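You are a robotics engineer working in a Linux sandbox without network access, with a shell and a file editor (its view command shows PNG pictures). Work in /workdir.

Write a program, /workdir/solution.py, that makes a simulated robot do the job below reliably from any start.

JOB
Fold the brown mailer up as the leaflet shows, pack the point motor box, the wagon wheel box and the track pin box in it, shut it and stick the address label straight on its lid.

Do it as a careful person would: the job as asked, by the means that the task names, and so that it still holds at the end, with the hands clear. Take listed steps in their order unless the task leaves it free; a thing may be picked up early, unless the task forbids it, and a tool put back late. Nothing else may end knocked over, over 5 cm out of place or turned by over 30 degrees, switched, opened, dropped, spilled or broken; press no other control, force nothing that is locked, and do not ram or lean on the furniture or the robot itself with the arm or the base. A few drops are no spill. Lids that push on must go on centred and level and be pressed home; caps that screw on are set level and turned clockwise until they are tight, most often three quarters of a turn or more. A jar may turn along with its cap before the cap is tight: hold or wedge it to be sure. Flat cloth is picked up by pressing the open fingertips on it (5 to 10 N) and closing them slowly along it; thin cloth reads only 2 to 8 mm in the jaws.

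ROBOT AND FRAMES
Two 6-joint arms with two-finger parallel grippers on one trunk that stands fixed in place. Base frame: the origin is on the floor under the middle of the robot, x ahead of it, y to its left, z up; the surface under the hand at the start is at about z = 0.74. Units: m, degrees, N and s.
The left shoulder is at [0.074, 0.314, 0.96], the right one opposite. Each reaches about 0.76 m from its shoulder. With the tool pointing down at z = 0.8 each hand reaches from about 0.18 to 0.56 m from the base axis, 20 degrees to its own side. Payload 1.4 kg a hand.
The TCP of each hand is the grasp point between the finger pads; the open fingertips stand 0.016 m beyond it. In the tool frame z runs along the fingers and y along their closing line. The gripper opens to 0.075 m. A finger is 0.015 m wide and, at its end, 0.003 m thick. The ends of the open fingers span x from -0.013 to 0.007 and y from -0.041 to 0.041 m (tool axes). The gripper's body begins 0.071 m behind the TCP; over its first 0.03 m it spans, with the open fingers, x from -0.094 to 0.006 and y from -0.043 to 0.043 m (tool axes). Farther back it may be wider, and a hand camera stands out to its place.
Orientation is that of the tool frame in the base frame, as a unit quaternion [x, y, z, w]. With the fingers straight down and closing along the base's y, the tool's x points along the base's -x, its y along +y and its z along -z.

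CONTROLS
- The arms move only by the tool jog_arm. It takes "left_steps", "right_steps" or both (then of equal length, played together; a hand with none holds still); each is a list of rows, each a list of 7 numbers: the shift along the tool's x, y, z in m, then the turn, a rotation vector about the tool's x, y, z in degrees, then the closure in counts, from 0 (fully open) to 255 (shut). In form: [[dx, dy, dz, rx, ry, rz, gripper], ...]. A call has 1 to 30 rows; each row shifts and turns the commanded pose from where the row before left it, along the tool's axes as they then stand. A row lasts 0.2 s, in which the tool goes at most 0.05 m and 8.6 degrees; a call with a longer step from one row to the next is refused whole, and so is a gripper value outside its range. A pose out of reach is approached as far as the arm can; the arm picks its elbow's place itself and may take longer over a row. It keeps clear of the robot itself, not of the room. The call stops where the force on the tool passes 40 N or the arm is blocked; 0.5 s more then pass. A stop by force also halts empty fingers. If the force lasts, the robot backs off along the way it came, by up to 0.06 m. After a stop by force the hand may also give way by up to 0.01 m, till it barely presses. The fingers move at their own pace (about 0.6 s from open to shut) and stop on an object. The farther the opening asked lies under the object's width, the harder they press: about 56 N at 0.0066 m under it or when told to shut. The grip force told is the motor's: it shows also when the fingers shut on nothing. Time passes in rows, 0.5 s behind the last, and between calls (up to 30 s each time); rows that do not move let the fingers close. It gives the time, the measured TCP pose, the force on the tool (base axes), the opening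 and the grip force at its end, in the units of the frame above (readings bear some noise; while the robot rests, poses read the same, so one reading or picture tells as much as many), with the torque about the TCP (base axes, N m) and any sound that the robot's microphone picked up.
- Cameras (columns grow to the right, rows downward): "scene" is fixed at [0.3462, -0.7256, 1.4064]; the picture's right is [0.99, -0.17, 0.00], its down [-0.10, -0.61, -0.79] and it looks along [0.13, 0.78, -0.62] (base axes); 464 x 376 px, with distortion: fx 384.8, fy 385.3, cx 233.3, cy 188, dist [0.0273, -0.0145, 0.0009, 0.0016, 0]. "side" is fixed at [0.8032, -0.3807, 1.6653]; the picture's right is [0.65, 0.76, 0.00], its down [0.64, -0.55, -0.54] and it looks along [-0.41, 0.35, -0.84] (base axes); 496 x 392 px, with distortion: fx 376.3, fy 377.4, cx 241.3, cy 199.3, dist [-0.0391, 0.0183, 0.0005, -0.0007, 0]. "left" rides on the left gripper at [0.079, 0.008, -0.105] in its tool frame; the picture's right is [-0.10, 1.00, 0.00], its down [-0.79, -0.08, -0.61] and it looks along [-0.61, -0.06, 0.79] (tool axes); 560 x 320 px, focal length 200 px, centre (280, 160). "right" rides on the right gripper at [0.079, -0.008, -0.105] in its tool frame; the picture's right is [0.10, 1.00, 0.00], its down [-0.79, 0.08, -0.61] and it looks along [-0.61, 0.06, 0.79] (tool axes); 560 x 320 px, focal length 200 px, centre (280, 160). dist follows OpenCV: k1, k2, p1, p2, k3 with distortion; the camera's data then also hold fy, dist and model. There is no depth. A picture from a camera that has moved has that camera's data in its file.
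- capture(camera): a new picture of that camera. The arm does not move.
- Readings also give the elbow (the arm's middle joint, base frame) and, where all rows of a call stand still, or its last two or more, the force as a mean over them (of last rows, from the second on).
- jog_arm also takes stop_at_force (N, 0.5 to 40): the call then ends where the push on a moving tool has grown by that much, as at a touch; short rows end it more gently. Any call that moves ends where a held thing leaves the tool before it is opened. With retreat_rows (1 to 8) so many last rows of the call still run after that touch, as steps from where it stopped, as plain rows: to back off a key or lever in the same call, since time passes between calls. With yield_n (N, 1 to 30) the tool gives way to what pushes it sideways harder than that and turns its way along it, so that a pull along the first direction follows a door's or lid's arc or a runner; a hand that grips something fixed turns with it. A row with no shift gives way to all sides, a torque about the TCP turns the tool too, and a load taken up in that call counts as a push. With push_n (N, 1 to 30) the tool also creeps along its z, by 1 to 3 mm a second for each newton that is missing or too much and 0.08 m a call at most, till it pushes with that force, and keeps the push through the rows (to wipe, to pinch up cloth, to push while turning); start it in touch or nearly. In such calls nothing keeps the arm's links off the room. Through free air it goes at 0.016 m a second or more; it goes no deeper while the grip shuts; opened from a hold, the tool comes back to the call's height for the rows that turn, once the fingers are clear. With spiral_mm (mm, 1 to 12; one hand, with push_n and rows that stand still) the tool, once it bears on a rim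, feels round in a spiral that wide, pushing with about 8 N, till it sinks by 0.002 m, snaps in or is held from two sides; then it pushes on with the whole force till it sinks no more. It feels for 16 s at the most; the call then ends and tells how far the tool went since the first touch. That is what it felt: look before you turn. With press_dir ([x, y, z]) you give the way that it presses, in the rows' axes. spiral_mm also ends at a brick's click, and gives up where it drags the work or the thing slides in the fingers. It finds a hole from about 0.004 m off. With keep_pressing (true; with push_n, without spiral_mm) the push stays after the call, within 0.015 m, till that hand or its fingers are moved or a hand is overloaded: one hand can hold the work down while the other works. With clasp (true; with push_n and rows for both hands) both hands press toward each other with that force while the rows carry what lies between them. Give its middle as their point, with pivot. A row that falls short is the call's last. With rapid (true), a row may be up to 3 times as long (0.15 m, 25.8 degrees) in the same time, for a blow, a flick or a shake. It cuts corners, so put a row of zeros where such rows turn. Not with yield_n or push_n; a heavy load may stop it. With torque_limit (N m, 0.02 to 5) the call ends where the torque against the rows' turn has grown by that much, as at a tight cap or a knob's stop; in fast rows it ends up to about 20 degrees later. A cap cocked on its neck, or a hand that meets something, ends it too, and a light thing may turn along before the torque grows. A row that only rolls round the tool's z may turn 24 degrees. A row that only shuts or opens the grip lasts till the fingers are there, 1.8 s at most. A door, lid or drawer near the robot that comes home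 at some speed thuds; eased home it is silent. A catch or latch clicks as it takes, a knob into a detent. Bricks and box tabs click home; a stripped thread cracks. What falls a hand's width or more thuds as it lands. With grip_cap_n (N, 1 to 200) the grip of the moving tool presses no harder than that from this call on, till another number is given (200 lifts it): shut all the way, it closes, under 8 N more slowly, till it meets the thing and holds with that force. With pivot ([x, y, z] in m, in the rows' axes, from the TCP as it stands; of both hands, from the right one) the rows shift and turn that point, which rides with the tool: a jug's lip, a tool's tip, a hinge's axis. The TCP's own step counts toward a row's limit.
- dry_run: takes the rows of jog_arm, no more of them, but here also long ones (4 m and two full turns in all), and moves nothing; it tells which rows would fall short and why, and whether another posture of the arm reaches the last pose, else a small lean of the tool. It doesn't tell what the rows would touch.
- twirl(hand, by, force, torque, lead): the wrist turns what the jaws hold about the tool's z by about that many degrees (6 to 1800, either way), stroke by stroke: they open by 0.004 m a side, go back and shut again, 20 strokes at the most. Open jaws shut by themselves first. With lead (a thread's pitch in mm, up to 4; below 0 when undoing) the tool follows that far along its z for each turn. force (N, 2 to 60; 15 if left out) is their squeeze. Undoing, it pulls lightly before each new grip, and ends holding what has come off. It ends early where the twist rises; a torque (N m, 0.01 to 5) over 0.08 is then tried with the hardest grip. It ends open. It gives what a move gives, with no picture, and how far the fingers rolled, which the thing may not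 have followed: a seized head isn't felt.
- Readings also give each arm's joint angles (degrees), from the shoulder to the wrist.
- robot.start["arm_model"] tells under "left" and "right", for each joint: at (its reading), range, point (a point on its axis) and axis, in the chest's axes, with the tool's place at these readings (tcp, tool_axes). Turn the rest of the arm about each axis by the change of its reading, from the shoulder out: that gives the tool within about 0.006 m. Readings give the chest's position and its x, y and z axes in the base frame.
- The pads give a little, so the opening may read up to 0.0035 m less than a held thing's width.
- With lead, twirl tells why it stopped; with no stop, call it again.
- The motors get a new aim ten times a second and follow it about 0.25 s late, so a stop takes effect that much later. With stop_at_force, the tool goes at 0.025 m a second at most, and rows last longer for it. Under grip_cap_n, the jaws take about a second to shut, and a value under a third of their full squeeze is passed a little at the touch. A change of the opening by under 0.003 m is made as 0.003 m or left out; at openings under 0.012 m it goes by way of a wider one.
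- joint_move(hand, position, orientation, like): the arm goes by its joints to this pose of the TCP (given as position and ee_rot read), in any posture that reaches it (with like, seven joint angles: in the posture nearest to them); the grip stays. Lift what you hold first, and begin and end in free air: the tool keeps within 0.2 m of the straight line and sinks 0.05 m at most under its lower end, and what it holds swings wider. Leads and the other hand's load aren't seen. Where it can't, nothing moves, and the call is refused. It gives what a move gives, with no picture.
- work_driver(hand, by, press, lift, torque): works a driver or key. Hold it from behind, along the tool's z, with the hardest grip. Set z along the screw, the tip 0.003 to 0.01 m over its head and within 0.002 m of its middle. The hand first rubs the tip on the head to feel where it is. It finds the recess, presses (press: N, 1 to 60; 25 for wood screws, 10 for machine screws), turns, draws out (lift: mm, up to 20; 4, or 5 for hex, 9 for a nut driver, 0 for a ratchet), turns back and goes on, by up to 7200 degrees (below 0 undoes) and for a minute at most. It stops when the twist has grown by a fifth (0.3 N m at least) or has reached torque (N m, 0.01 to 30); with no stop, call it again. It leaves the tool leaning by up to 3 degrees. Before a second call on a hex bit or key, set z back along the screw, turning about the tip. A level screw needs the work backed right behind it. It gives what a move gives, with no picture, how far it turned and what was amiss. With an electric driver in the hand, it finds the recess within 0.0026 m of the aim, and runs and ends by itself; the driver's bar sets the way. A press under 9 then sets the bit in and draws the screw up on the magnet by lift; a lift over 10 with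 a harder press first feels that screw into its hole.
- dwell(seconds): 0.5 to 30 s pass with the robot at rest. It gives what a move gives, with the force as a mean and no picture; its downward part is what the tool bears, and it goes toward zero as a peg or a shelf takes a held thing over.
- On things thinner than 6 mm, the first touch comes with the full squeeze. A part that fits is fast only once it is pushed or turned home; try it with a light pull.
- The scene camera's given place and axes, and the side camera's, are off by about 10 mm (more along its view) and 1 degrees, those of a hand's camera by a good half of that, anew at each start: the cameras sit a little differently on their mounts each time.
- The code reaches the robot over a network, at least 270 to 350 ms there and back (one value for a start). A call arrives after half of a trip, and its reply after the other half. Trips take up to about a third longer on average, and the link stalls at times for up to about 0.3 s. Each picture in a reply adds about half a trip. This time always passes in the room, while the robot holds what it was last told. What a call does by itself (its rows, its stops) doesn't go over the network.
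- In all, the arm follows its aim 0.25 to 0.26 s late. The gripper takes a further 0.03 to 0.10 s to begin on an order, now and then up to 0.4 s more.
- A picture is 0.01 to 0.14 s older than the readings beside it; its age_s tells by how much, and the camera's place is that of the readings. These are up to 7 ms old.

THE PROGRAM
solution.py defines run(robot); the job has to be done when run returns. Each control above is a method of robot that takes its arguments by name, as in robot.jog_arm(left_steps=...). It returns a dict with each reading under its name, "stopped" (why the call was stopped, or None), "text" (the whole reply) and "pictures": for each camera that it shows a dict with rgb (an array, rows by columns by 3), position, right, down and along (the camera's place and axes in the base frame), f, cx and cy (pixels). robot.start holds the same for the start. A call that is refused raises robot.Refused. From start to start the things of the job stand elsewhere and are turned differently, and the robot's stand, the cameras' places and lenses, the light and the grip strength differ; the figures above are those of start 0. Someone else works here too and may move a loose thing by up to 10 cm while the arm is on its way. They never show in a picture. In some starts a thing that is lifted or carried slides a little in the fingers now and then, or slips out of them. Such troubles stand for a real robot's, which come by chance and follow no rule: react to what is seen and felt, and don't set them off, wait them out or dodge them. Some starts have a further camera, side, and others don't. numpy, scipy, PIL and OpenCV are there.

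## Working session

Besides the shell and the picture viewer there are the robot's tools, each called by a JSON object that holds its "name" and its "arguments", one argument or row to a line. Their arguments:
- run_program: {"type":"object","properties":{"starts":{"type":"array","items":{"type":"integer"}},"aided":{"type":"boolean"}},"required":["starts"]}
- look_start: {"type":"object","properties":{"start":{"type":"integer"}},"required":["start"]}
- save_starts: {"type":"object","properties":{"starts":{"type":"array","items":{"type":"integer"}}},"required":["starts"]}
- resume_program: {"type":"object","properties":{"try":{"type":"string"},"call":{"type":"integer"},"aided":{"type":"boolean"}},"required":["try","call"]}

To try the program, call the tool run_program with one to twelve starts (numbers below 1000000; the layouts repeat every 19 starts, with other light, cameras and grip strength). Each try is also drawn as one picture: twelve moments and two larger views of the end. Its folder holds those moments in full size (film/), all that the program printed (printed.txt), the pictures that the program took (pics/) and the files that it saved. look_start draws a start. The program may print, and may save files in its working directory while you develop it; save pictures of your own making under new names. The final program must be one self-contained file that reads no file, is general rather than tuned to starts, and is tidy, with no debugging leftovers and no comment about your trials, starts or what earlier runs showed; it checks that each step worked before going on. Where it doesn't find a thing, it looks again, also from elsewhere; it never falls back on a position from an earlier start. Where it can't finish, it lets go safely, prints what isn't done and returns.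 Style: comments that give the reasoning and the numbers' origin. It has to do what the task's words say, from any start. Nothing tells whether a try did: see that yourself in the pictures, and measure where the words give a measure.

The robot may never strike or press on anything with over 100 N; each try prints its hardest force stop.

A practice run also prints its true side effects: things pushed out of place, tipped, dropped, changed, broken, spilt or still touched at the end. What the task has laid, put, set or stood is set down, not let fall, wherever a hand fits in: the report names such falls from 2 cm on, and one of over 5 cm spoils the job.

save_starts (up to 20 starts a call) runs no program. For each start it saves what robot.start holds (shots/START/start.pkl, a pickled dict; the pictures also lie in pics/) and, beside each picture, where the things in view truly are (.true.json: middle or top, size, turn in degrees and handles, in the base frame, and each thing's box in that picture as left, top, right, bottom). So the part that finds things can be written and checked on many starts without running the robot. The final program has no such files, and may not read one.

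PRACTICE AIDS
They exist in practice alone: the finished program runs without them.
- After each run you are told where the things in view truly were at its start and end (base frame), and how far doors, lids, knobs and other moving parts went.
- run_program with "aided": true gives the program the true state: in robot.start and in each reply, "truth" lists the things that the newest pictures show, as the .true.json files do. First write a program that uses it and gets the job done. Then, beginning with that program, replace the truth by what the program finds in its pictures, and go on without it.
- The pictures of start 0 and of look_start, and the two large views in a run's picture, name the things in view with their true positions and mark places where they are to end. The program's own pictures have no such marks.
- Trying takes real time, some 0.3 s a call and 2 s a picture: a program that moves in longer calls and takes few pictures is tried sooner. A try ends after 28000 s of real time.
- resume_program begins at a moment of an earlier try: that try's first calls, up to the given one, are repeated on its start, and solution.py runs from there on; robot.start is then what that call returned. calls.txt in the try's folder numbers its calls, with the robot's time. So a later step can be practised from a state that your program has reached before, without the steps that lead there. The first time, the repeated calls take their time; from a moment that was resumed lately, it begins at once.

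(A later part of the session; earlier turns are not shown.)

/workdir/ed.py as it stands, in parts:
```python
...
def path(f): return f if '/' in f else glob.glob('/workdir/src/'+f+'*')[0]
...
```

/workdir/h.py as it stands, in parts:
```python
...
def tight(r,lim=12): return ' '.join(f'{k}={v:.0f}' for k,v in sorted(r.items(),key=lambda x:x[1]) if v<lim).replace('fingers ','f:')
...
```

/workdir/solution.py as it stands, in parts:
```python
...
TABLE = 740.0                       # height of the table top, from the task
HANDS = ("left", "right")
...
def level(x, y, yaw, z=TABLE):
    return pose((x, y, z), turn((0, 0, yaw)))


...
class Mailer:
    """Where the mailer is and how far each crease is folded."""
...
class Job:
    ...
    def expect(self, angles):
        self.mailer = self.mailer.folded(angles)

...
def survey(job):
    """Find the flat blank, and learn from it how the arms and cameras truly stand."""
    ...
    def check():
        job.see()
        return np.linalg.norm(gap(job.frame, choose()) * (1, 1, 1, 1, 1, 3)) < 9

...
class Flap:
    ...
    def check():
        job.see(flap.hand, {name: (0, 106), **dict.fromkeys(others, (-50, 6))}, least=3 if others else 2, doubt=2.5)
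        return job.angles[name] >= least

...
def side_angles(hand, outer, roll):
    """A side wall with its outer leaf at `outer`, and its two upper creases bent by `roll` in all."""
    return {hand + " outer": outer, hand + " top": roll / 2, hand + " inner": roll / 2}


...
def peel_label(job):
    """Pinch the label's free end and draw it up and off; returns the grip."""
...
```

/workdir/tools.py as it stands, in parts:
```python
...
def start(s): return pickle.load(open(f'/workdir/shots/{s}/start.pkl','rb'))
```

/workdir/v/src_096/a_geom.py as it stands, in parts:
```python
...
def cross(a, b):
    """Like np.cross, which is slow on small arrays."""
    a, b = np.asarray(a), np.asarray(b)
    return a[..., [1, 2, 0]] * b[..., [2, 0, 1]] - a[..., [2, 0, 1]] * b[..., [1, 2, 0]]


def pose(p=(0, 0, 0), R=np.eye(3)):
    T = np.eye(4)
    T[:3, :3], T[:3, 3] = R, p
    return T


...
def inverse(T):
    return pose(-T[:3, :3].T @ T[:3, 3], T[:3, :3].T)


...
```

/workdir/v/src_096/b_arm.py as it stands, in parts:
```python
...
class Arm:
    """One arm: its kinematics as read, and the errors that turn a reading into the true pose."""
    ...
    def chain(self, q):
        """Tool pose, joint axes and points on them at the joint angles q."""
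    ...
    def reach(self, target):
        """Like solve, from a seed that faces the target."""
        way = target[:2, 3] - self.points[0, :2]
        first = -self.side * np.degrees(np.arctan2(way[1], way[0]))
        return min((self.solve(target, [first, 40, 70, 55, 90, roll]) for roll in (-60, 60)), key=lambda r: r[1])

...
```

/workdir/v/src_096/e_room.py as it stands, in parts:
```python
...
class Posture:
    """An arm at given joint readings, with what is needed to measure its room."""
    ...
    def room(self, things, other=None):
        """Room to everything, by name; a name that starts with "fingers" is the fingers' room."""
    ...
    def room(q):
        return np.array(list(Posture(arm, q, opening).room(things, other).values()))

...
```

View /workdir/v/a.png

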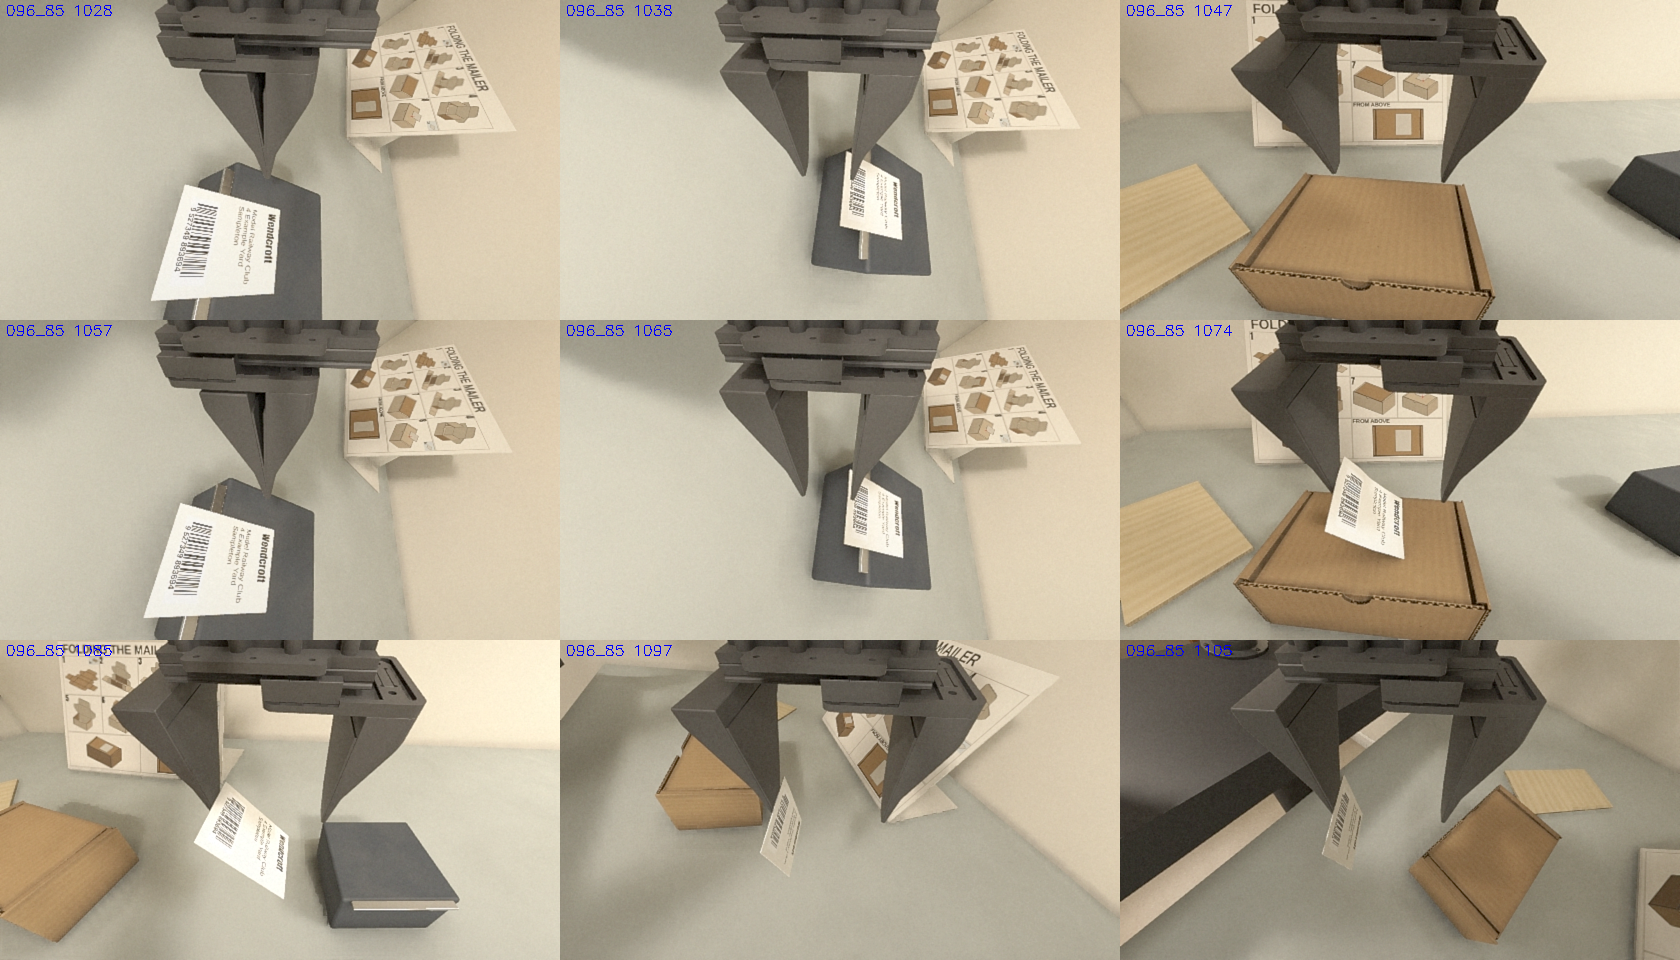

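```bash
cd /workdir; grep -n "def dry" -A42 h.py | cut -c1-220; cat > t62.py <<'E'
from h import *
for s,lay,ns in((84,8,(894,903,933)),(85,9,(1028,1038,1065)),(83,7,None),(86,10,None),(82,6,None)):
    st=pickle.load(open(f'shots/{lay}/start.pkl','rb')); arm=Arm('right',st)
    if ns is None:
        fs=sorted(int(os.path.basename(f).split('_')[0]) for f in glob.glob(f'runs/096_start{s}/pics/*_right.json')); ns=fs[-9:-3]
    print(s,arm.limits.T)
    for n in ns:
        d=json.load(open(f'runs/096_start{s}/pics/{n}_right.json'))
        C=pose(np.array(d['position'])*1000,Rotation.from_matrix(np.array([d['right'],d['down'],d['along']]).T).as_matrix())
        T=C@inverse(arm.lens); q,m=arm.reach(T)
        _,axes,at=arm.chain(q); J=np.r_[cross(axes,T[:3,3]-at).T/1000,axes.T]
        r=Posture(arm,q,32).room({})
        print(n,T[:3,3],T[:3,2].round(2),q,round(m,1),'amp',np.linalg.norm(np.linalg.inv(J.T)[:3],axis=0),tight(r,60))
E
python3 t62.py
```

```text
142:def dry(s,body,d=None,lim=6):
143-    """kinematic dry run from a calibrated job"""
144-    job=pickle.load(open(d,'rb'))[1] if d else layout(s); rig=job.rig; rig.robot=DryRobot; rig.robot.start=pickle.load(open(f'/workdir/shots/{s%19}/start.pkl','rb')); worst={}
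145-    def fake(paths,*a,**k):
146-        f=sys._getframe(1)
147-        while f.f_code.co_filename.endswith(('b_arm.py','/h.py')): f=f.f_back
148-        for i in range(max(map(len,paths.values()))):
149-            for h,p in paths.items():
150-                a=rig.arms[h]; a.q,a.grip=p[min(i,len(p)-1)]; a.aim_q=a.q; a.opening=a.opening if a.load else a.grip; a.command=a.read=a.chain(a.q)[0]; a.force=np.zeros(3); a.squeeze=9
151-            if i%2==0:
152-              for h in paths:
153-                for n,v in job.room(h,rig.arms[h].q,rig.arms[h].grip).items():
154-                    if n!='fingers table' and n not in FINGERS_ON_CARD and v<lim and not(f.f_code.co_name in('take_box','put_box','peel_label') and n.startswith('fingers')) and not(f.f_code.co_name in('roll_side','se
155-    def fsee(first=None,ranges=None,**k):
156-        creases=ranges or {}
157-        if sys._getframe(1).f_code.co_name=='drive': L=sys._getframe(1).f_locals; job.mailer=Mailer(between(job.frame,L['target'](),.3*L['share']/(1-.7*L['share'])),job.angles)
158-        if sys._getframe(1).f_code.co_name=='nip': job.expect({c:8 for c in creases})
159-        if 'left front ear' in creases and 'right front ear' in creases and job.angles['front']>80: job.expect({'left front ear':-30,'right front ear':-30})
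160-    rig.play=fake; rig.wait=rig.bear=lambda *a,**k:setattr(rig,"clicks",rig.clicks+2); rig.touch=lambda h,T,*a,**k:rig.go(h,T); rig.pinch=lambda h,a,b,**k:rig.grasp(h,a+5 if a>20 else 0); job.see=fsee; job.spot=lambd
161-    try: body(job)
162-    except Exception as e: out.append(' '.join(traceback.format_exc().split())[-200:] if not isinstance(e,Defeat) else 'DEFEAT '+str(e))
163-    print(s,' '.join(out),'|',tight(worst,lim),flush=True); return job
164-def layout(s):
165-    import lay2; return lay2.make(s)
166-
167-def pick(robot,cases):
168-    ck,body=min(cases,key=lambda c:abs((pickle.load(open(c[0],'rb'))[1].rig.reply['t'] if c[0] else 0)-robot.start['t'])); runner(robot,body,ck)
84 [[-148.  -88.    2.  -88.    2. -118.]
 [ 173.  118.  175.   88.  178.  118.]]
894 [ 483.  -293.7  854.2] [ 0.7  0.1 -0.7] [  7.5  14.9 138.4 -19.   91.8 -85.1] 0.0 amp [3.3 4.6 4.4 4.8 2.4 2.3] 
903 [ 420.9 -342.4  828.6] [ 0.7  0.1 -0.7] [ -2.1  10.5 155.4 -32.   85.  -92.6] 0.0 amp [4.2 6.1 4.1 6.4 3.  2.9] stand=56
933 [ 424.4 -342.6  828.7] [ 0.7  0.1 -0.7] [ -2.2  11.  154.6 -31.5  84.8 -93. ] 0.0 amp [4.1 6.  4.1 6.3 3.  2.9] stand=57
85 [[-148.  -88.    2.  -88.    2. -118.]
 [ 173.  118.  175.   88.  178.  118.]]
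1028 [ 417.3 -395.8  835.4] [ 0.6 -0.2 -0.8] [ -5.4  10.5 149.8 -20.8  96.4 -98.7] 0.0 amp [3.9 5.5 4.2 5.7 2.5 3. ] 
1038 [ 354.9 -441.1  813.1] [ 0.7 -0.1 -0.8] [ -20.8    9.2  163.3  -33.7   85.1 -110.1] 0.0 amp [4.9 7.5 4.  7.8 3.3 3.7] stand=31 f:table=49
1065 [ 357.3 -444.7  812.6] [ 0.6 -0.2 -0.8] [ -21.2    9.9  162.4  -33.5   85.3 -110.2] 0.0 amp [4.8 7.3 4.  7.6 3.2 3.7] stand=34 f:table=49
83 [[-148.  -88.    2.  -88.    2. -118.]
 [ 173.  118.  175.   88.  178.  118.]]
855 [541.8 -46.8 818.9] [-0.1  0.8 -0.6] [ 16.5  66.7  45.7  55.3  38.8 -59. ] 0.0 amp [ 1.9  7.2 14.3  8.3  0.4  3. ] table=57 f:table=59
878 [ 325.4 -365.   958.8] [ 0.1  0.3 -0.9] [-18.5   0.2 108.3  70.1  67.8 -82.2] 0.0 amp [3.6 3.8 5.3 4.3 0.1 3.9] 
883 [ 472.8 -225.6  848.4] [ 0.6 -0.3 -0.7] [ 26.7  27.5 115.7   7.9 124.5 -42.6] 0.0 amp [2.7 3.9 5.  4.5 1.3 2.9] 
890 [ 383.3 -234.5  819.6] [ 0.6 -0.3 -0.7] [ 33.2  20.5 135.3   2.  127.9 -35.4] 0.0 amp [3.4 4.4 4.5 5.5 1.3 4. ] stand=47 f:table=56
897 [ 372.6 -226.1  913.6] [ 0.6 -0.3 -0.7] [ 35.5   5.5 126.   28.7 128.4 -31.2] 0.0 amp [3.4 4.1 4.8 5.2 1.2 4.1] 
901 [451.6 -25.8 919.7] [ 0.7 -0.1 -0.7] [ 49.7  31.5  91.5  27.6 125.7 -43.3] 0.0 amp [2.3 3.9 6.2 4.5 1.1 2.5] 
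86 [[-148.  -88.    2.  -88.    2. -118.]
 [ 173.  118.  175.   88.  178.  118.]]
841 [536.1 -49.6 817.3] [-0.1  0.8 -0.6] [ 16.3  65.   49.6  54.   38.2 -61.5] 0.0 amp [ 1.9  6.6 12.8  7.6  0.4  3. ] table=54 f:table=58
861 [ 440.4 -399.   964.2] [ 0.1  0.3 -0.9] [-17.4  29.4  70.1  82.   68.9 -87.8] 0.0 amp [2.5 4.6 8.2 4.9 0.1 2.7] stand=35
865 [ 517.5 -383.9  848. ] [ 0.4  0.6 -0.6] [-28.2  52.8  75.6  44.7  40.5  34. ] 0.0 amp [2.1 4.3 7.7 5.5 0.3 3.3] stand=43
873 [ 471.6 -451.2  826.4] [ 0.4  0.6 -0.6] [-38.3  57.4  72.   54.5  40.1  19.6] 0.0 amp [2.2 4.5 8.1 5.7 0.1 3.3] 
877 [ 463.9 -453.   922.8] [ 0.4  0.7 -0.6] [-39.1  50.4  62.9  73.6  39.5  16.2] 0.0 amp [2.2 5.1 9.5 6.2 0.3 3.4] 
882 [436.7 -43.  911.9] [ 0.7  0.4 -0.7] [ 29.1  10.7 132.5 -11.3  89.8 113. ] 0.0 amp [3.1 4.3 4.5 4.5 2.3 2.1] 
82 [[-148.  -88.    2.  -88.    2. -118.]
 [ 173.  118.  175.   88.  178.  118.]]
886 [536.2 -47.  823.3] [-0.   0.8 -0.6] [ 16.7  58.3  61.6  42.   39.4 -57.1] 0.0 amp [2.  5.2 9.7 6.2 0.6 2.9] table=60
907 [ 321.2 -368.4  964.3] [ 0.1  0.3 -0.9] [-17.9  -1.3 108.3  70.8  70.1 -82.8] 0.0 amp [3.7 3.8 5.3 4.2 0.1 4. ] 
911 [ 358.8 -387.6  846.5] [ 0.5  0.7 -0.6] [-42.8  32.7 115.4  39.2  35.9   8.9] 0.0 amp [3.  4.  5.2 6.2 0.4 5.1] stand=40
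918 [ 318.9 -458.   825.9] [ 0.5  0.7 -0.6] [-55.1  45.4 100.1  59.7  39.5 -13.4] 0.0 amp [2.7 3.9 5.8 5.2 1.2 3.9] stand=15
923 [ 303.7 -461.9  919.4] [ 0.5  0.6 -0.6] [-58.2  32.1  98.3  75.2  39.4 -13.8] 0.0 amp [2.8 3.9 5.8 5.1 1.2 4. ] stand=45
928 [440.4 -34.8 918.2] [ 0.8  0.3 -0.6] [ 33.3  11.4 137.1 -24.1  99.3 114.8] 0.0 amp [3.2 4.5 4.4 4.8 2.6 1.8] 
```

```bash
cd /workdir; cat > /tmp/body.txt <<'E'
survey(job)
job.expect({'front':90,'back':90,**{f'{h} {e} ear':90 for h in HANDS for e in('front','back')},**side_angles('left',90,180),**side_angles('right',90,180),'lid':90,'tuck':90,'left wing':90,'right wing':90}); job.mailer=Mailer(level(468,-10,0,TABLE),job.angles)
B_ = H.check(job,'fake')
peel_label(job)
E
./mk "$(cat /tmp/body.txt)"; cat solution.py; cat src/d2_things.py
```

```text
import os; os.environ['OPENBLAS_NUM_THREADS']='1'
import sys; sys.path.insert(0,'/workdir')
import h as H
from h import *
cv2.setNumThreads(1)
def body0(job):
    survey(job)
    job.expect({'front':90,'back':90,**{f'{h} {e} ear':90 for h in HANDS for e in('front','back')},**side_angles('left',90,180),**side_angles('right',90,180),'lid':90,'tuck':90,'left wing':90,'right wing':90}); job.mailer=Mailer(level(468,-10,0,TABLE),job.angles)
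    B_ = H.check(job,'fake')
    peel_label(job)
def run(robot): pick(robot,[(None,body0)])


# ---------------------------------------------------------------- seeing the other things

def marks(points, facing, weight):
    """Rows of a template: a point, the side that it is seen from, and how far the thing's look is expected there."""
    points = np.reshape(points, (-1, 3))
    return np.c_[points, np.broadcast_to(facing, points.shape), np.broadcast_to(weight, len(points))]


def slab_marks(length, width, height, depths, middle=0.0):
    """Template of a block whose top is at z = 0: points just inside and outside its outline, at several depths."""
    rows = []
    for out, half, span in (((1, 0, 0), length, width), ((-1, 0, 0), length, width),
                            ((0, 1, 0), width, length), ((0, -1, 0), width, length)):
        out = np.array(out, float)
        edge = out * half / 2 + np.outer(np.linspace(-0.42, 0.42, 7), np.cross(UP, out) * span) + (middle, 0, 0)
        for d in depths:
            # The outline runs along the foot of a side that faces the camera, and along the top of the others.
            rows += [marks(edge - d * out, UP, 1), marks(edge + d * out, -out, -1),
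                     marks(edge + d * out - height * UP, out, -1), marks(edge - (height - min(d, height / 2)) * UP, out, 1)]
    return np.vstack(rows)


def masked(view, mailer, panels):
    """The view with these panels of the mailer counted as hidden."""
    view = copy(view)
    view.hidden = view.hidden.copy()
    for name in panels:
        cover(view, carry(mailer.panel(name), SLABS[name].pieces[0]))
    return view


def ramp(x, width):
    return np.clip(x / width, -1, 1).astype(np.float32)


def brown(view):
    """Card is 0.46 redder than blue by the table's measure, the board 0.3; the dark and the boxes are left out."""
    return ramp(np.minimum.reduce([view.red - view.blue - 0.2, 0.6 - view.red, view.light + 1.6]), 0.12)


def whiteness(view):
    """Each pixel's light as a share of the brightest near it, with print and other thin dark things wiped out."""
    light = cv2.morphologyEx(view.light, cv2.MORPH_CLOSE, np.ones((11 if view.hand else 3,) * 2, np.uint8))
    return np.exp(light - cv2.dilate(light, np.ones((161 if view.hand else 61,) * 2, np.uint8)))


class Thing:
    """A thing that is found by its look; its frame lies in the middle of its top unless said otherwise."""

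    def __init__(self, name, looks, template, solid, top, region, yaws, size=None, rough=None):
        """The template's marks hug the edges; the rough one's, if there is one, lie well inside the faces.

        Each of the looks turns a view into a picture of likeness, -1 to 1, and has its own column of weights.
        """
        self.name, self.looks, self.template, self.solid, self.size = name, looks, template, Solid(solid), size
        self.top, self.region, self.yaws, self.frame = top, region, yaws, None
        self.rough, self.least = (template, 0.4) if rough is None else (rough, 0.58)    # the share that must agree

    def agreement(self, views, images, places, template):
        """For places (x, y, yaw, z): how much more speaks for each than for a chance likeness, and how much was in sight."""
        c, s = cosd(places[:, 2:3]), sind(places[:, 2:3])
        X, facing = (np.stack([c * x - s * y, s * x + c * y, z + 0 * c], -1) for x, y, z in (template.T[:3], template.T[3:6]))
        X += places[:, None, [0, 1, 3]]
        score, support = np.zeros((2, len(places)))
        for view, image in zip(views, images):
            uv = view.pixels(X)
            seen = view.shows(uv) & (view.depth(X) > 25) & (((view.pose[:3, 3] - X) * facing).sum(-1) > 0)
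            seen = seen * np.minimum(view.f[0] / np.maximum(view.depth(X), 25), 1.2) ** 2     # a near view tells more
            for look, weights in zip(image, template.T[6:]):
                score += (seen * view.sample(uv, look)) @ weights
                support += seen @ abs(weights)
        return score - 0.6 * self.least * support, support

    def climb(self, views, images, template, place, steps, rounds):
        """Step to the best neighbouring place, with steps that halve whenever none is better."""
        moves = np.unique(np.stack(np.meshgrid(*[(-1, 0, 1)] * 4), -1).reshape(-1, 4) * steps, axis=0)
        for _ in range(4 * rounds):
            score, support = self.agreement(views, images, place + moves, template)
            best = score.argmax()
            place = place + moves[best]
            if not moves[best].any():
                moves, rounds = moves / 2, rounds - 1
                if not rounds:
                    break
        return score[best], place

    def images(self, views):
        return [[look(view) for look in self.looks] for view in views]

    def places(self, views):
        """The likeliest frames in the thing's whole region."""
        images = self.images(views)
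        x0, x1, y0, y1 = self.region
        spots = block(range(x0, x1, 10), range(y0, y1, 10), [0]) @ np.eye(3, 4) + (0, 0, 0, self.top)
        if self.size:       # where nothing of the right look is near, there is no need to try
            ring = marks(block((-14, 0, 14), (-14, 0, 14), [0]), UP, 1)
            score, support = self.agreement(views, images, spots, ring)
            spots = spots[score > -0.85 * support]
        places = (spots[::1 if self.size else 3, None] + np.outer(self.yaws, (0, 0, 1, 0))).reshape(-1, 4)
        few = self.rough[::1 + len(self.rough) // 70]
        score = np.concatenate([[]] + [self.agreement(views, images, places[i:i + 3000], few)[0] for i in range(0, len(places), 3000)])
        seeds = []
        for place in places[np.argsort(-score)[:400]]:
            if len(seeds) < 8 and all(np.linalg.norm(place - seed) > 22 for seed in seeds):
                seeds.append(place)
        return [level(*seed) for seed in seeds]

    def find(self, views, near=None, rise=0.0, lenient=False):
        """Look near a frame, or else all over; with `rise` the height is sought too. Says if it was seen."""
        images = self.images(views)

        def best(frames):
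            tries = [self.climb(views, images, self.rough, np.r_[T[:2, 3], yaw_of(T), T[2, 3]], (6, 6, 6, 0), 2) for T in frames]
            return max(tries, key=lambda t: t[0])[1]

        frames = self.places(views) if near is None else [near]
        if not frames:
            return False
        places = [best(frames)]
        if max(self.yaws) > 180:    # a box's coloured side is easily taken for the stripe on its top
            places = [best(level(*places[0]) @ level(x, y, yaw, 0) for x, y in ((0, 0), (0, 14), (0, -14), (0, 28), (0, -28), (28, 0), (-28, 0)))
                      for yaw in (0, 180)]
        place = max((self.climb(views, images, self.template, place, (3, 3, 3, rise), 5) for place in places), key=lambda t: t[0])[1]
        (score,), (support,) = self.agreement(views, images, place[None], self.rough)
        points = carry(level(*place), self.rough[:, :3])
        in_sight = np.any([view.sees(points) for view in views], axis=0).mean()
        self.quality = (score + 0.6 * self.least * support) / max(support, 0.05 * abs(self.rough[:, 6:]).sum()) * min(in_sight / 0.55, 1)
        seen = self.quality > self.least - 0.1 * lenient
        if seen:
            self.frame = level(*place)
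        return seen


def pale(view):
    """The boxes' printed band is at most 0.2 redder than blue by the table's measure, their board 0.36."""
    return ramp(np.minimum(0.26 - view.red + view.blue, (view.light + 0.9) / 3), 0.1)


def box(name, size, colour):
    """A box has one colour, but for a pale band along its top, from 7 to 60 per cent of its width."""
    length, width, height = size
    stripes = [block(np.linspace(-0.4, 0.4, 7) * length, np.multiply(across, width), [0]) for across in ((-0.35, 0.03), (0.16, 0.42))]
    template = np.r_[slab_marks(*size, (1, 3, 7)), marks(np.vstack(stripes), UP, 1)]
    template = np.c_[template, -0.4 * (template[:, 6] < 0)]
    across = np.where(template[:, 5] > 0, template[:, 1] / width, 1)
    template[across < 0.1, 6:] = -0.5, 1
    return Thing(name, [colour, pale], template[across > -0.42], [block((-length / 2, length / 2), (-width / 2, width / 2), (-height, 0))],
                 TABLE + BOARD + height, (150, 830, -330, 660), range(0, 360, 20), size)


BOARD = 6.0         # thickness of the board that the boxes lie on
FEEDER = 75.0       # height of the label's feeder
CURL = 2.0          # and of the label's free end above it


def other_things():
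    """The boxes, largest first, the label on its feeder, the board and the leaflet; measures are from pictures."""
    boxes = [box("point motor box", (85, 50, 17), lambda v: ramp(np.minimum(-0.07 - v.red, 0.3 - abs(v.blue)), 0.08)),
             box("wagon wheel box", (75, 45, 16), lambda v: ramp(np.minimum.reduce([-0.32 - v.blue - v.red, 0.45 - v.red, v.light + 1]), 0.2)),
             box("track pin box", (60, 40, 16), lambda v: ramp(v.red + 0.3 * v.blue - 0.4, 0.25))]
    # The white label's last 24 mm stand out over the near edge of the feeder, and curl up a little. The
    # feeder has under 0.45 of the label's light and the table 0.7 to 0.85, so each needs a look of its own.
    label, feeder = slab_marks(80, 60, 0, (0.7, 2, 6)), slab_marks(118, 120, FEEDER, (8,), 43) * (1, 1, 1, 1, 1, 1, -0.7)
    label = label[(label[:, 6] < 0) | (label[:, 5] > 0)]
    label[:, 2] = np.interp(label[:, 0], (-40, -16), (CURL, 0))
    label = np.r_[label, feeder[(feeder[:, 0] > 0) | (feeder[:, 2] < -9)], marks(block((55, 75), (-40, -20, 0, 20, 40), [0]), UP, -3)]
    free = (label[:, 0] < -8) & (label[:, 2] >= 0)
    label = np.c_[label[:, :6], label[:, 6] * ~free, label[:, 6] * free]
    faces = np.r_[marks(block((-2, 14, 30), (-20, 0, 20), [0]), UP, 3), marks(block((0, 25), (-45, 45), [0]), UP, -3),
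                  marks(block((55, 85), (-45, 0, 45), [0]), UP, -2), marks(block((-28,), (-20, 0, 20), [0]), UP, 1),
                  slab_marks(118, 120, FEEDER, (14,), 43).reshape(16, 7, 7)[np.arange(16) % 4 > 0, 1::2].reshape(-1, 7) * (1, 1, 1, 1, 1, 1, -1)]
    label = Thing("label", [lambda v: ramp(whiteness(v) - 0.56, 0.14), lambda v: ramp(whiteness(v) - 0.87, 0.07)], label,
                  [block((-16, 102), (-60, 60), (-FEEDER, 0)), block((-41, 0), (-31, 31), (-2, 1))],
                  TABLE + FEEDER, (230, 680, -620, -120), range(-50, 51, 10), (80, 60, 0), faces)
    board = Thing("board", [lambda v: ramp(np.maximum(v.red - v.blue - 0.15, -0.15 - v.red), 0.1)], slab_marks(110, 240, BOARD, (3, 10)),
                  [block((-55, 55), (-120, 120), (-BOARD, 0))], TABLE + BOARD, (200, 780, 130, 600), range(0, 180, 10), (110, 240, BOARD))
    # The leaflet's frame is the middle of its foot; it leans at 60 degrees and has ten dark pictures in three rows.
    slope = turn((0, -60, 0))
    pictures = np.r_[block((140, 225), (-153, -52, 52, 153), [0]), block([55], (-85, 102), [0]), block([55], (-145, 80), [0])]
    paper = np.r_[block((188, 115), (-195, -98, 4, 104, 200), [0]), block((20, 55), (-190, -20, 25, 185), [0])]
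    sheet = np.r_[marks(pictures @ slope.T, slope[:, 2], -1.5), marks(paper @ slope.T, slope[:, 2], 1)]
    leaflet = Thing("leaflet", [lambda v: ramp(v.light - cv2.blur(v.light, (41, 41)), 0.15)], sheet,
                    [np.r_[block((0, 165), (-212, 212), [0]), block([155], (-212, 212), [268])]], TABLE, (540, 950, -250, 250), range(-30, 31, 6))
    return boxes, label, board, leaflet


def mailer_thing(mailer):
    """The mailer in its present shape as a thing to look for: it is brown all over."""
    flat = block(range(-120, 310, 16), range(-232, 240, 16), [CARD])
    points = np.vstack([carry(T, flat[covers(name, flat[:, :2])]) for name, T in unfold(mailer.angles).items()])
    return Thing("mailer", [brown], marks(points, UP, 1), SLABS["floor"].pieces, TABLE, (180, 600, -250, 250), range(-45, 46, 5), (1, 1, 1))
```

{"name": "run_program", "arguments": {
  "starts": [84,85,103,104],
  "aided": true
}}

```text
start 84: the program ran to its end; ended at 93 s after 59 calls; force stops 1, the hardest at 40 N; side effects: parcel label is still touched; picture: runs/097_start84/film.png
truly, at the start (base frame, m): brown mailer middle [0.436, 0.028, 0.741], turned -93.0 degrees; point motor box middle [0.53, 0.509, 0.754], turned -21.0 degrees; brown mailer inside top [0.44, 0.028, 0.743], turned -93.0 degrees; wagon wheel box middle [0.501, 0.432, 0.754], turned -21.0 degrees; track pin box middle [0.471, 0.355, 0.754], turned -21.0 degrees; address label middle [0.488, -0.339, 0.815], turned -86.0 degrees; brown mailer left front ear middle [0.35, 0.148, 0.741], turned to -0.0 degrees (shut 90.0, open 0.0); brown mailer left inner wall middle [0.446, 0.237, 0.741], turned to 0.0 degrees (shut 90.0, open 0.0); brown mailer left wall top middle [0.444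, 0.198, 0.741], turned to 0.0 degrees (shut 90.0, open 0.0); brown mailer left outer wall middle [0.442, 0.158, 0.741], turned to -0.0 degrees (shut 90.0, open 0.0); label feeder middle [0.531, -0.336, 0.777], turned -86.0 degrees; brown mailer right inner wall middle [0.426, -0.18, 0.741], turned to 0.0 degrees (shut 90.0, open 0.0); brown mailer front wall middle [0.343, 0.033, 0.741], turned to 0.0 degrees (shut 90.0, open 0.0); brown mailer left back ear middle [0.533, 0.139, 0.741], turned to 0.0 degrees (shut 90.0, open 0.0); brown mailer right wall top middle [0.428, -0.141, 0.741], turned to 0.0 degrees (shut 90.0, open 0.0); order board middle [0.501, 0.434, 0.743], turned -21.0 degrees
truly, at the end (base frame, m): brown mailer middle [0.436, 0.028, 0.741], turned -93.0 degrees; point motor box middle [0.53, 0.509, 0.754], turned -21.0 degrees; brown mailer inside top [0.44, 0.028, 0.743], turned -93.0 degrees; wagon wheel box middle [0.501, 0.432, 0.754], turned -21.0 degrees; track pin box middle [0.471, 0.355, 0.754], turned -21.0 degrees; address label middle [0.495, -0.339, 0.824], turned -85.0 degrees; label feeder middle [0.531, -0.336, 0.777], turned -86.0 degrees; brown mailer right inner wall middle [0.426, -0.18, 0.741], turned to 0.0 degrees (shut 90.0, open 0.0); brown mailer right wall top middle [0.428, -0.141, 0.741], turned to 0.0 degrees (shut 90.0, open 0.0); brown mailer right outer wall middle [0.43, -0.101, 0.741], turned to -0.0 degrees (shut 90.0, open 0.0); brown mailer right back ear middle [0.522, -0.091, 0.741], turned to 0.0 degrees (shut 90.0, open 0.0); brown mailer left inner wall middle [0.446, 0.237, 0.741], turned to 0.0 degrees (shut 90.0, open 0.0); order board middle [0.501, 0.434, 0.743], turned -21.0 degrees; brown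 mailer right front ear middle [0.339, -0.082, 0.741], turned to -0.0 degrees (shut 90.0, open 0.0); brown mailer left wall top middle [0.444, 0.198, 0.741], turned to 0.0 degrees (shut 90.0, open 0.0); brown mailer right lid wing middle [0.615, -0.089, 0.741], turned to 0.0 degrees (shut 90.0, open 0.0)
truly, parts that move: brown mailer left front ear turns from 90 (shut) to 0 (open) degrees: -0 at the start, -0 to -0 on the way, -0 at the end; brown mailer left inner wall turns from 90 (shut) to 0 (open) degrees: 0 at the start, 0 to 0 on the way, 0 at the end; brown mailer left wall top turns from 90 (shut) to 0 (open) degrees: 0 at the start, 0 to 0 on the way, 0 at the end; brown mailer left outer wall turns from 90 (shut) to 0 (open) degrees: -0 at the start, -0 to -0 on the way, -0 at the end; brown mailer right inner wall turns from 90 (shut) to 0 (open) degrees: 0 at the start, 0 to 0 on the way, 0 at the end; brown mailer front wall turns from 90 (shut) to 0 (open) degrees: 0 at the start, 0 to 0 on the way, 0 at the end; brown mailer left back ear turns from 90 (shut) to 0 (open) degrees: 0 at the start, 0 to 0 on the way, 0 at the end; brown mailer right wall top turns from 90 (shut) to 0 (open) degrees: 0 at the start, 0 to 0 on the way, 0 at the end

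start 85: the program ran to its end; ended at 88 s after 56 calls; force stops 0; side effects: parcel label is still touched; picture: runs/097_start85/film.png
truly, at the start (base frame, m): brown mailer middle [0.331, -0.071, 0.741], turned -98.0 degrees; point motor box middle [0.609, 0.331, 0.754], turned -46.0 degrees; brown mailer inside top [0.335, -0.072, 0.743], turned -98.0 degrees; wagon wheel box middle [0.55, 0.273, 0.754], turned -46.0 degrees; track pin box middle [0.492, 0.216, 0.754], turned -46.0 degrees; address label middle [0.417, -0.453, 0.815], turned -86.0 degrees; brown mailer front wall middle [0.239, -0.059, 0.741], turned to 0.0 degrees (shut 90.0, open 0.0); brown mailer right front ear middle [0.225, -0.174, 0.741], turned to -0.0 degrees (shut 90.0, open 0.0); brown mailer left front ear middle [0.256, 0.055, 0.741], turned to -0.0 degrees (shut 90.0, open 0.0); brown mailer right outer wall middle [0.314, -0.2, 0.741], turned to -0.0 degrees (shut 90.0, open 0.0); brown mailer left outer wall middle [0.348, 0.057, 0.741], turned to -0.0 degrees (shut 90.0, open 0.0); brown mailer back wall middle [0.424, -0.084, 0.741], turned to -0.0 degrees (shut 90.0, open 0.0); brown mailer right wall top middle [0.309, -0.24, 0.741], turned to 0.0 degrees (shut 90.0, open 0.0); brown mailer left wall top middle [0.354, 0.097, 0.741], turned to 0.0 degrees (shut 90.0, open 0.0); brown mailer right back ear middle [0.407, -0.198, 0.741], turned to 0.0 degrees (shut 90.0, open 0.0); brown mailer left back ear middle [0.437, 0.031, 0.741], turned to 0.0 degrees (shut 90.0, open 0.0)
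truly, at the end (base frame, m): brown mailer middle [0.331, -0.071, 0.741], turned -98.0 degrees; point motor box middle [0.609, 0.331, 0.754], turned -46.0 degrees; brown mailer inside top [0.335, -0.072, 0.743], turned -98.0 degrees; wagon wheel box middle [0.55, 0.273, 0.754], turned -46.0 degrees; track pin box middle [0.492, 0.216, 0.754], turned -46.0 degrees; address label middle [0.367, -0.458, 0.885], turned -88.0 degrees; label feeder middle [0.461, -0.45, 0.777], turned -86.0 degrees; brown mailer right inner wall middle [0.304, -0.279, 0.741], turned to 0.0 degrees (shut 90.0, open 0.0); brown mailer right wall top middle [0.309, -0.24, 0.741], turned to 0.0 degrees (shut 90.0, open 0.0); brown mailer right outer wall middle [0.314, -0.2, 0.741], turned to -0.0 degrees (shut 90.0, open 0.0); brown mailer left inner wall middle [0.359, 0.136, 0.741], turned to 0.0 degrees (shut 90.0, open 0.0); brown mailer right back ear middle [0.407, -0.198, 0.741], turned to 0.0 degrees (shut 90.0, open 0.0); order board middle [0.552, 0.275, 0.743], turned -46.0 degrees; brown mailer right lid wing middle [0.499, -0.204, 0.741], turned to 0.0 degrees (shut 90.0, open 0.0); brown mailer left wall top middle [0.354, 0.097, 0.741], turned to 0.0 degrees (shut 90.0, open 0.0); brown mailer right front ear middle [0.225, -0.174, 0.741], turned to -0.0 degrees (shut 90.0, open 0.0)
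truly, parts that move: brown mailer front wall turns from 90 (shut) to 0 (open) degrees: 0 at the start, 0 to 0 on the way, 0 at the end; brown mailer right front ear turns from 90 (shut) to 0 (open) degrees: -0 at the start, -0 to -0 on the way, -0 at the end; brown mailer left front ear turns from 90 (shut) to 0 (open) degrees: -0 at the start, -0 to -0 on the way, -0 at the end; brown mailer right outer wall turns from 90 (shut) to 0 (open) degrees: -0 at the start, -0 to -0 on the way, -0 at the end; brown mailer left outer wall turns from 90 (shut) to 0 (open) degrees: -0 at the start, -0 to -0 on the way, -0 at the end; brown mailer back wall turns from 90 (shut) to 0 (open) degrees: -0 at the start, -0 to -0 on the way, -0 at the end; brown mailer right wall top turns from 90 (shut) to 0 (open) degrees: 0 at the start, 0 to 0 on the way, 0 at the end; brown mailer left wall top turns from 90 (shut) to 0 (open) degrees: 0 at the start, 0 to 0 on the way, 0 at the end

start 103: the program ran to its end; ended at 106 s after 67 calls; force stops 0; side effects: parcel label is still touched; picture: runs/097_start103/film.png
truly, at the start (base frame, m): brown mailer middle [0.436, 0.028, 0.741], turned -93.0 degrees; point motor box middle [0.53, 0.509, 0.754], turned -21.0 degrees; brown mailer inside top [0.44, 0.028, 0.743], turned -93.0 degrees; wagon wheel box middle [0.501, 0.432, 0.754], turned -21.0 degrees; track pin box middle [0.471, 0.355, 0.754], turned -21.0 degrees; address label middle [0.488, -0.339, 0.815], turned -86.0 degrees; brown mailer right front ear middle [0.339, -0.082, 0.741], turned to -0.0 degrees (shut 90.0, open 0.0); brown mailer front wall middle [0.343, 0.033, 0.741], turned to 0.0 degrees (shut 90.0, open 0.0); brown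 mailer right outer wall middle [0.43, -0.101, 0.741], turned to -0.0 degrees (shut 90.0, open 0.0); brown mailer right wall top middle [0.428, -0.141, 0.741], turned to 0.0 degrees (shut 90.0, open 0.0); brown mailer right inner wall middle [0.426, -0.18, 0.741], turned to 0.0 degrees (shut 90.0, open 0.0); brown mailer left front ear middle [0.35, 0.148, 0.741], turned to -0.0 degrees (shut 90.0, open 0.0); brown mailer right back ear middle [0.522, -0.091, 0.741], turned to 0.0 degrees (shut 90.0, open 0.0); brown mailer back wall middle [0.529, 0.024, 0.741], turned to -0.0 degrees (shut 90.0, open 0.0); brown mailer left outer wall middle [0.442, 0.158, 0.741], turned to -0.0 degrees (shut 90.0, open 0.0); order board middle [0.501, 0.434, 0.743], turned -21.0 degrees
truly, at the end (base frame, m): brown mailer middle [0.436, 0.028, 0.741], turned -93.0 degrees; point motor box middle [0.53, 0.509, 0.754], turned -21.0 degrees; brown mailer inside top [0.44, 0.028, 0.743], turned -93.0 degrees; wagon wheel box middle [0.501, 0.432, 0.754], turned -21.0 degrees; track pin box middle [0.471, 0.355, 0.754], turned -21.0 degrees; address label middle [0.436, -0.343, 0.885], turned -86.0 degrees; label feeder middle [0.531, -0.336, 0.777], turned -86.0 degrees; brown mailer right inner wall middle [0.426, -0.18, 0.741], turned to 0.0 degrees (shut 90.0, open 0.0); brown mailer right wall top middle [0.428, -0.141, 0.741], turned to 0.0 degrees (shut 90.0, open 0.0); brown mailer right outer wall middle [0.43, -0.101, 0.741], turned to -0.0 degrees (shut 90.0, open 0.0); brown mailer right front ear middle [0.339, -0.082, 0.741], turned to -0.0 degrees (shut 90.0, open 0.0); order board middle [0.501, 0.434, 0.743], turned -21.0 degrees; brown mailer right back ear middle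 [0.522, -0.091, 0.741], turned to 0.0 degrees (shut 90.0, open 0.0); brown mailer left inner wall middle [0.446, 0.237, 0.741], turned to 0.0 degrees (shut 90.0, open 0.0); brown mailer right lid wing middle [0.615, -0.089, 0.741], turned to 0.0 degrees (shut 90.0, open 0.0); brown mailer left wall top middle [0.444, 0.198, 0.741], turned to 0.0 degrees (shut 90.0, open 0.0)
truly, parts that move: brown mailer right front ear turns from 90 (shut) to 0 (open) degrees: -0 at the start, -0 to -0 on the way, -0 at the end; brown mailer front wall turns from 90 (shut) to 0 (open) degrees: 0 at the start, 0 to 0 on the way, 0 at the end; brown mailer right outer wall turns from 90 (shut) to 0 (open) degrees: -0 at the start, -0 to -0 on the way, -0 at the end; brown mailer right wall top turns from 90 (shut) to 0 (open) degrees: 0 at the start, 0 to 0 on the way, 0 at the end; brown mailer right inner wall turns from 90 (shut) to 0 (open) degrees: 0 at the start, 0 to 0 on the way, 0 at the end; brown mailer left front ear turns from 90 (shut) to 0 (open) degrees: -0 at the start, -0 to -0 on the way, -0 at the end; brown mailer right back ear turns from 90 (shut) to 0 (open) degrees: 0 at the start, 0 to 0 on the way, 0 at the end; brown mailer back wall turns from 90 (shut) to 0 (open) degrees: -0 at the start, -0 to -0 on the way, -0 at the end

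start 104: the program ran to its end; ended at 86 s after 51 calls; force stops 1, the hardest at 46 N; side effects: parcel label is still touched; picture: runs/097_start104/film.png
truly, at the start (base frame, m): brown mailer middle [0.331, -0.071, 0.741], turned -98.0 degrees; point motor box middle [0.609, 0.331, 0.754], turned -46.0 degrees; brown mailer inside top [0.335, -0.072, 0.743], turned -98.0 degrees; wagon wheel box middle [0.55, 0.273, 0.754], turned -46.0 degrees; track pin box middle [0.492, 0.216, 0.754], turned -46.0 degrees; address label middle [0.417, -0.453, 0.815], turned -86.0 degrees; brown mailer front wall middle [0.239, -0.059, 0.741], turned to 0.0 degrees (shut 90.0, open 0.0); brown mailer right outer wall middle [0.314, -0.2, 0.741], turned to -0.0 degrees (shut 90.0, open 0.0); brown mailer back wall middle [0.424, -0.084, 0.741], turned to -0.0 degrees (shut 90.0, open 0.0); brown mailer right front ear middle [0.225, -0.174, 0.741], turned to -0.0 degrees (shut 90.0, open 0.0); brown mailer right back ear middle [0.407, -0.198, 0.741], turned to 0.0 degrees (shut 90.0, open 0.0); brown mailer right wall top middle [0.309, -0.24, 0.741], turned to 0.0 degrees (shut 90.0, open 0.0); brown mailer left outer wall middle [0.348, 0.057, 0.741], turned to -0.0 degrees (shut 90.0, open 0.0); brown mailer left front ear middle [0.256, 0.055, 0.741], turned to -0.0 degrees (shut 90.0, open 0.0); brown mailer left back ear middle [0.437, 0.031, 0.741], turned to 0.0 degrees (shut 90.0, open 0.0); brown mailer right inner wall middle [0.304, -0.279, 0.741], turned to 0.0 degrees (shut 90.0, open 0.0)
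truly, at the end (base frame, m): brown mailer middle [0.331, -0.071, 0.741], turned -98.0 degrees; point motor box middle [0.609, 0.331, 0.754], turned -46.0 degrees; brown mailer inside top [0.335, -0.072, 0.743], turned -98.0 degrees; wagon wheel box middle [0.55, 0.273, 0.754], turned -46.0 degrees; track pin box middle [0.492, 0.216, 0.754], turned -46.0 degrees; address label middle [0.418, -0.453, 0.814], turned -86.0 degrees; label feeder middle [0.46, -0.45, 0.777], turned -86.0 degrees; brown mailer right inner wall middle [0.304, -0.279, 0.741], turned to 0.0 degrees (shut 90.0, open 0.0); brown mailer right wall top middle [0.309, -0.24, 0.741], turned to 0.0 degrees (shut 90.0, open 0.0); brown mailer right back ear middle [0.407, -0.198, 0.741], turned to 0.0 degrees (shut 90.0, open 0.0); brown mailer right lid wing middle [0.499, -0.204, 0.741], turned to 0.0 degrees (shut 90.0, open 0.0); brown mailer right outer wall middle [0.314, -0.2, 0.741], turned to -0.0 degrees (shut 90.0, open 0.0); brown mailer right front ear middle [0.225, -0.174, 0.741], turned to -0.0 degrees (shut 90.0, open 0.0); brown mailer left inner wall middle [0.359, 0.136, 0.741], turned to 0.0 degrees (shut 90.0, open 0.0); order board middle [0.552, 0.275, 0.743], turned -46.0 degrees; brown mailer back wall middle [0.424, -0.084, 0.741], turned to -0.0 degrees (shut 90.0, open 0.0)
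truly, parts that move: brown mailer front wall turns from 90 (shut) to 0 (open) degrees: 0 at the start, 0 to 0 on the way, 0 at the end; brown mailer right outer wall turns from 90 (shut) to 0 (open) degrees: -0 at the start, -0 to -0 on the way, -0 at the end; brown mailer back wall turns from 90 (shut) to 0 (open) degrees: -0 at the start, -0 to -0 on the way, -0 at the end; brown mailer right front ear turns from 90 (shut) to 0 (open) degrees: -0 at the start, -0 to -0 on the way, -0 at the end; brown mailer right back ear turns from 90 (shut) to 0 (open) degrees: 0 at the start, 0 to 0 on the way, 0 at the end; brown mailer right wall top turns from 90 (shut) to 0 (open) degrees: 0 at the start, 0 to 0 on the way, 0 at the end; brown mailer left outer wall turns from 90 (shut) to 0 (open) degrees: -0 at the start, -0 to -0 on the way, -0 at the end; brown mailer left front ear turns from 90 (shut) to 0 (open) degrees: -0 at the start, -0 to -0 on the way, -0 at the end
```

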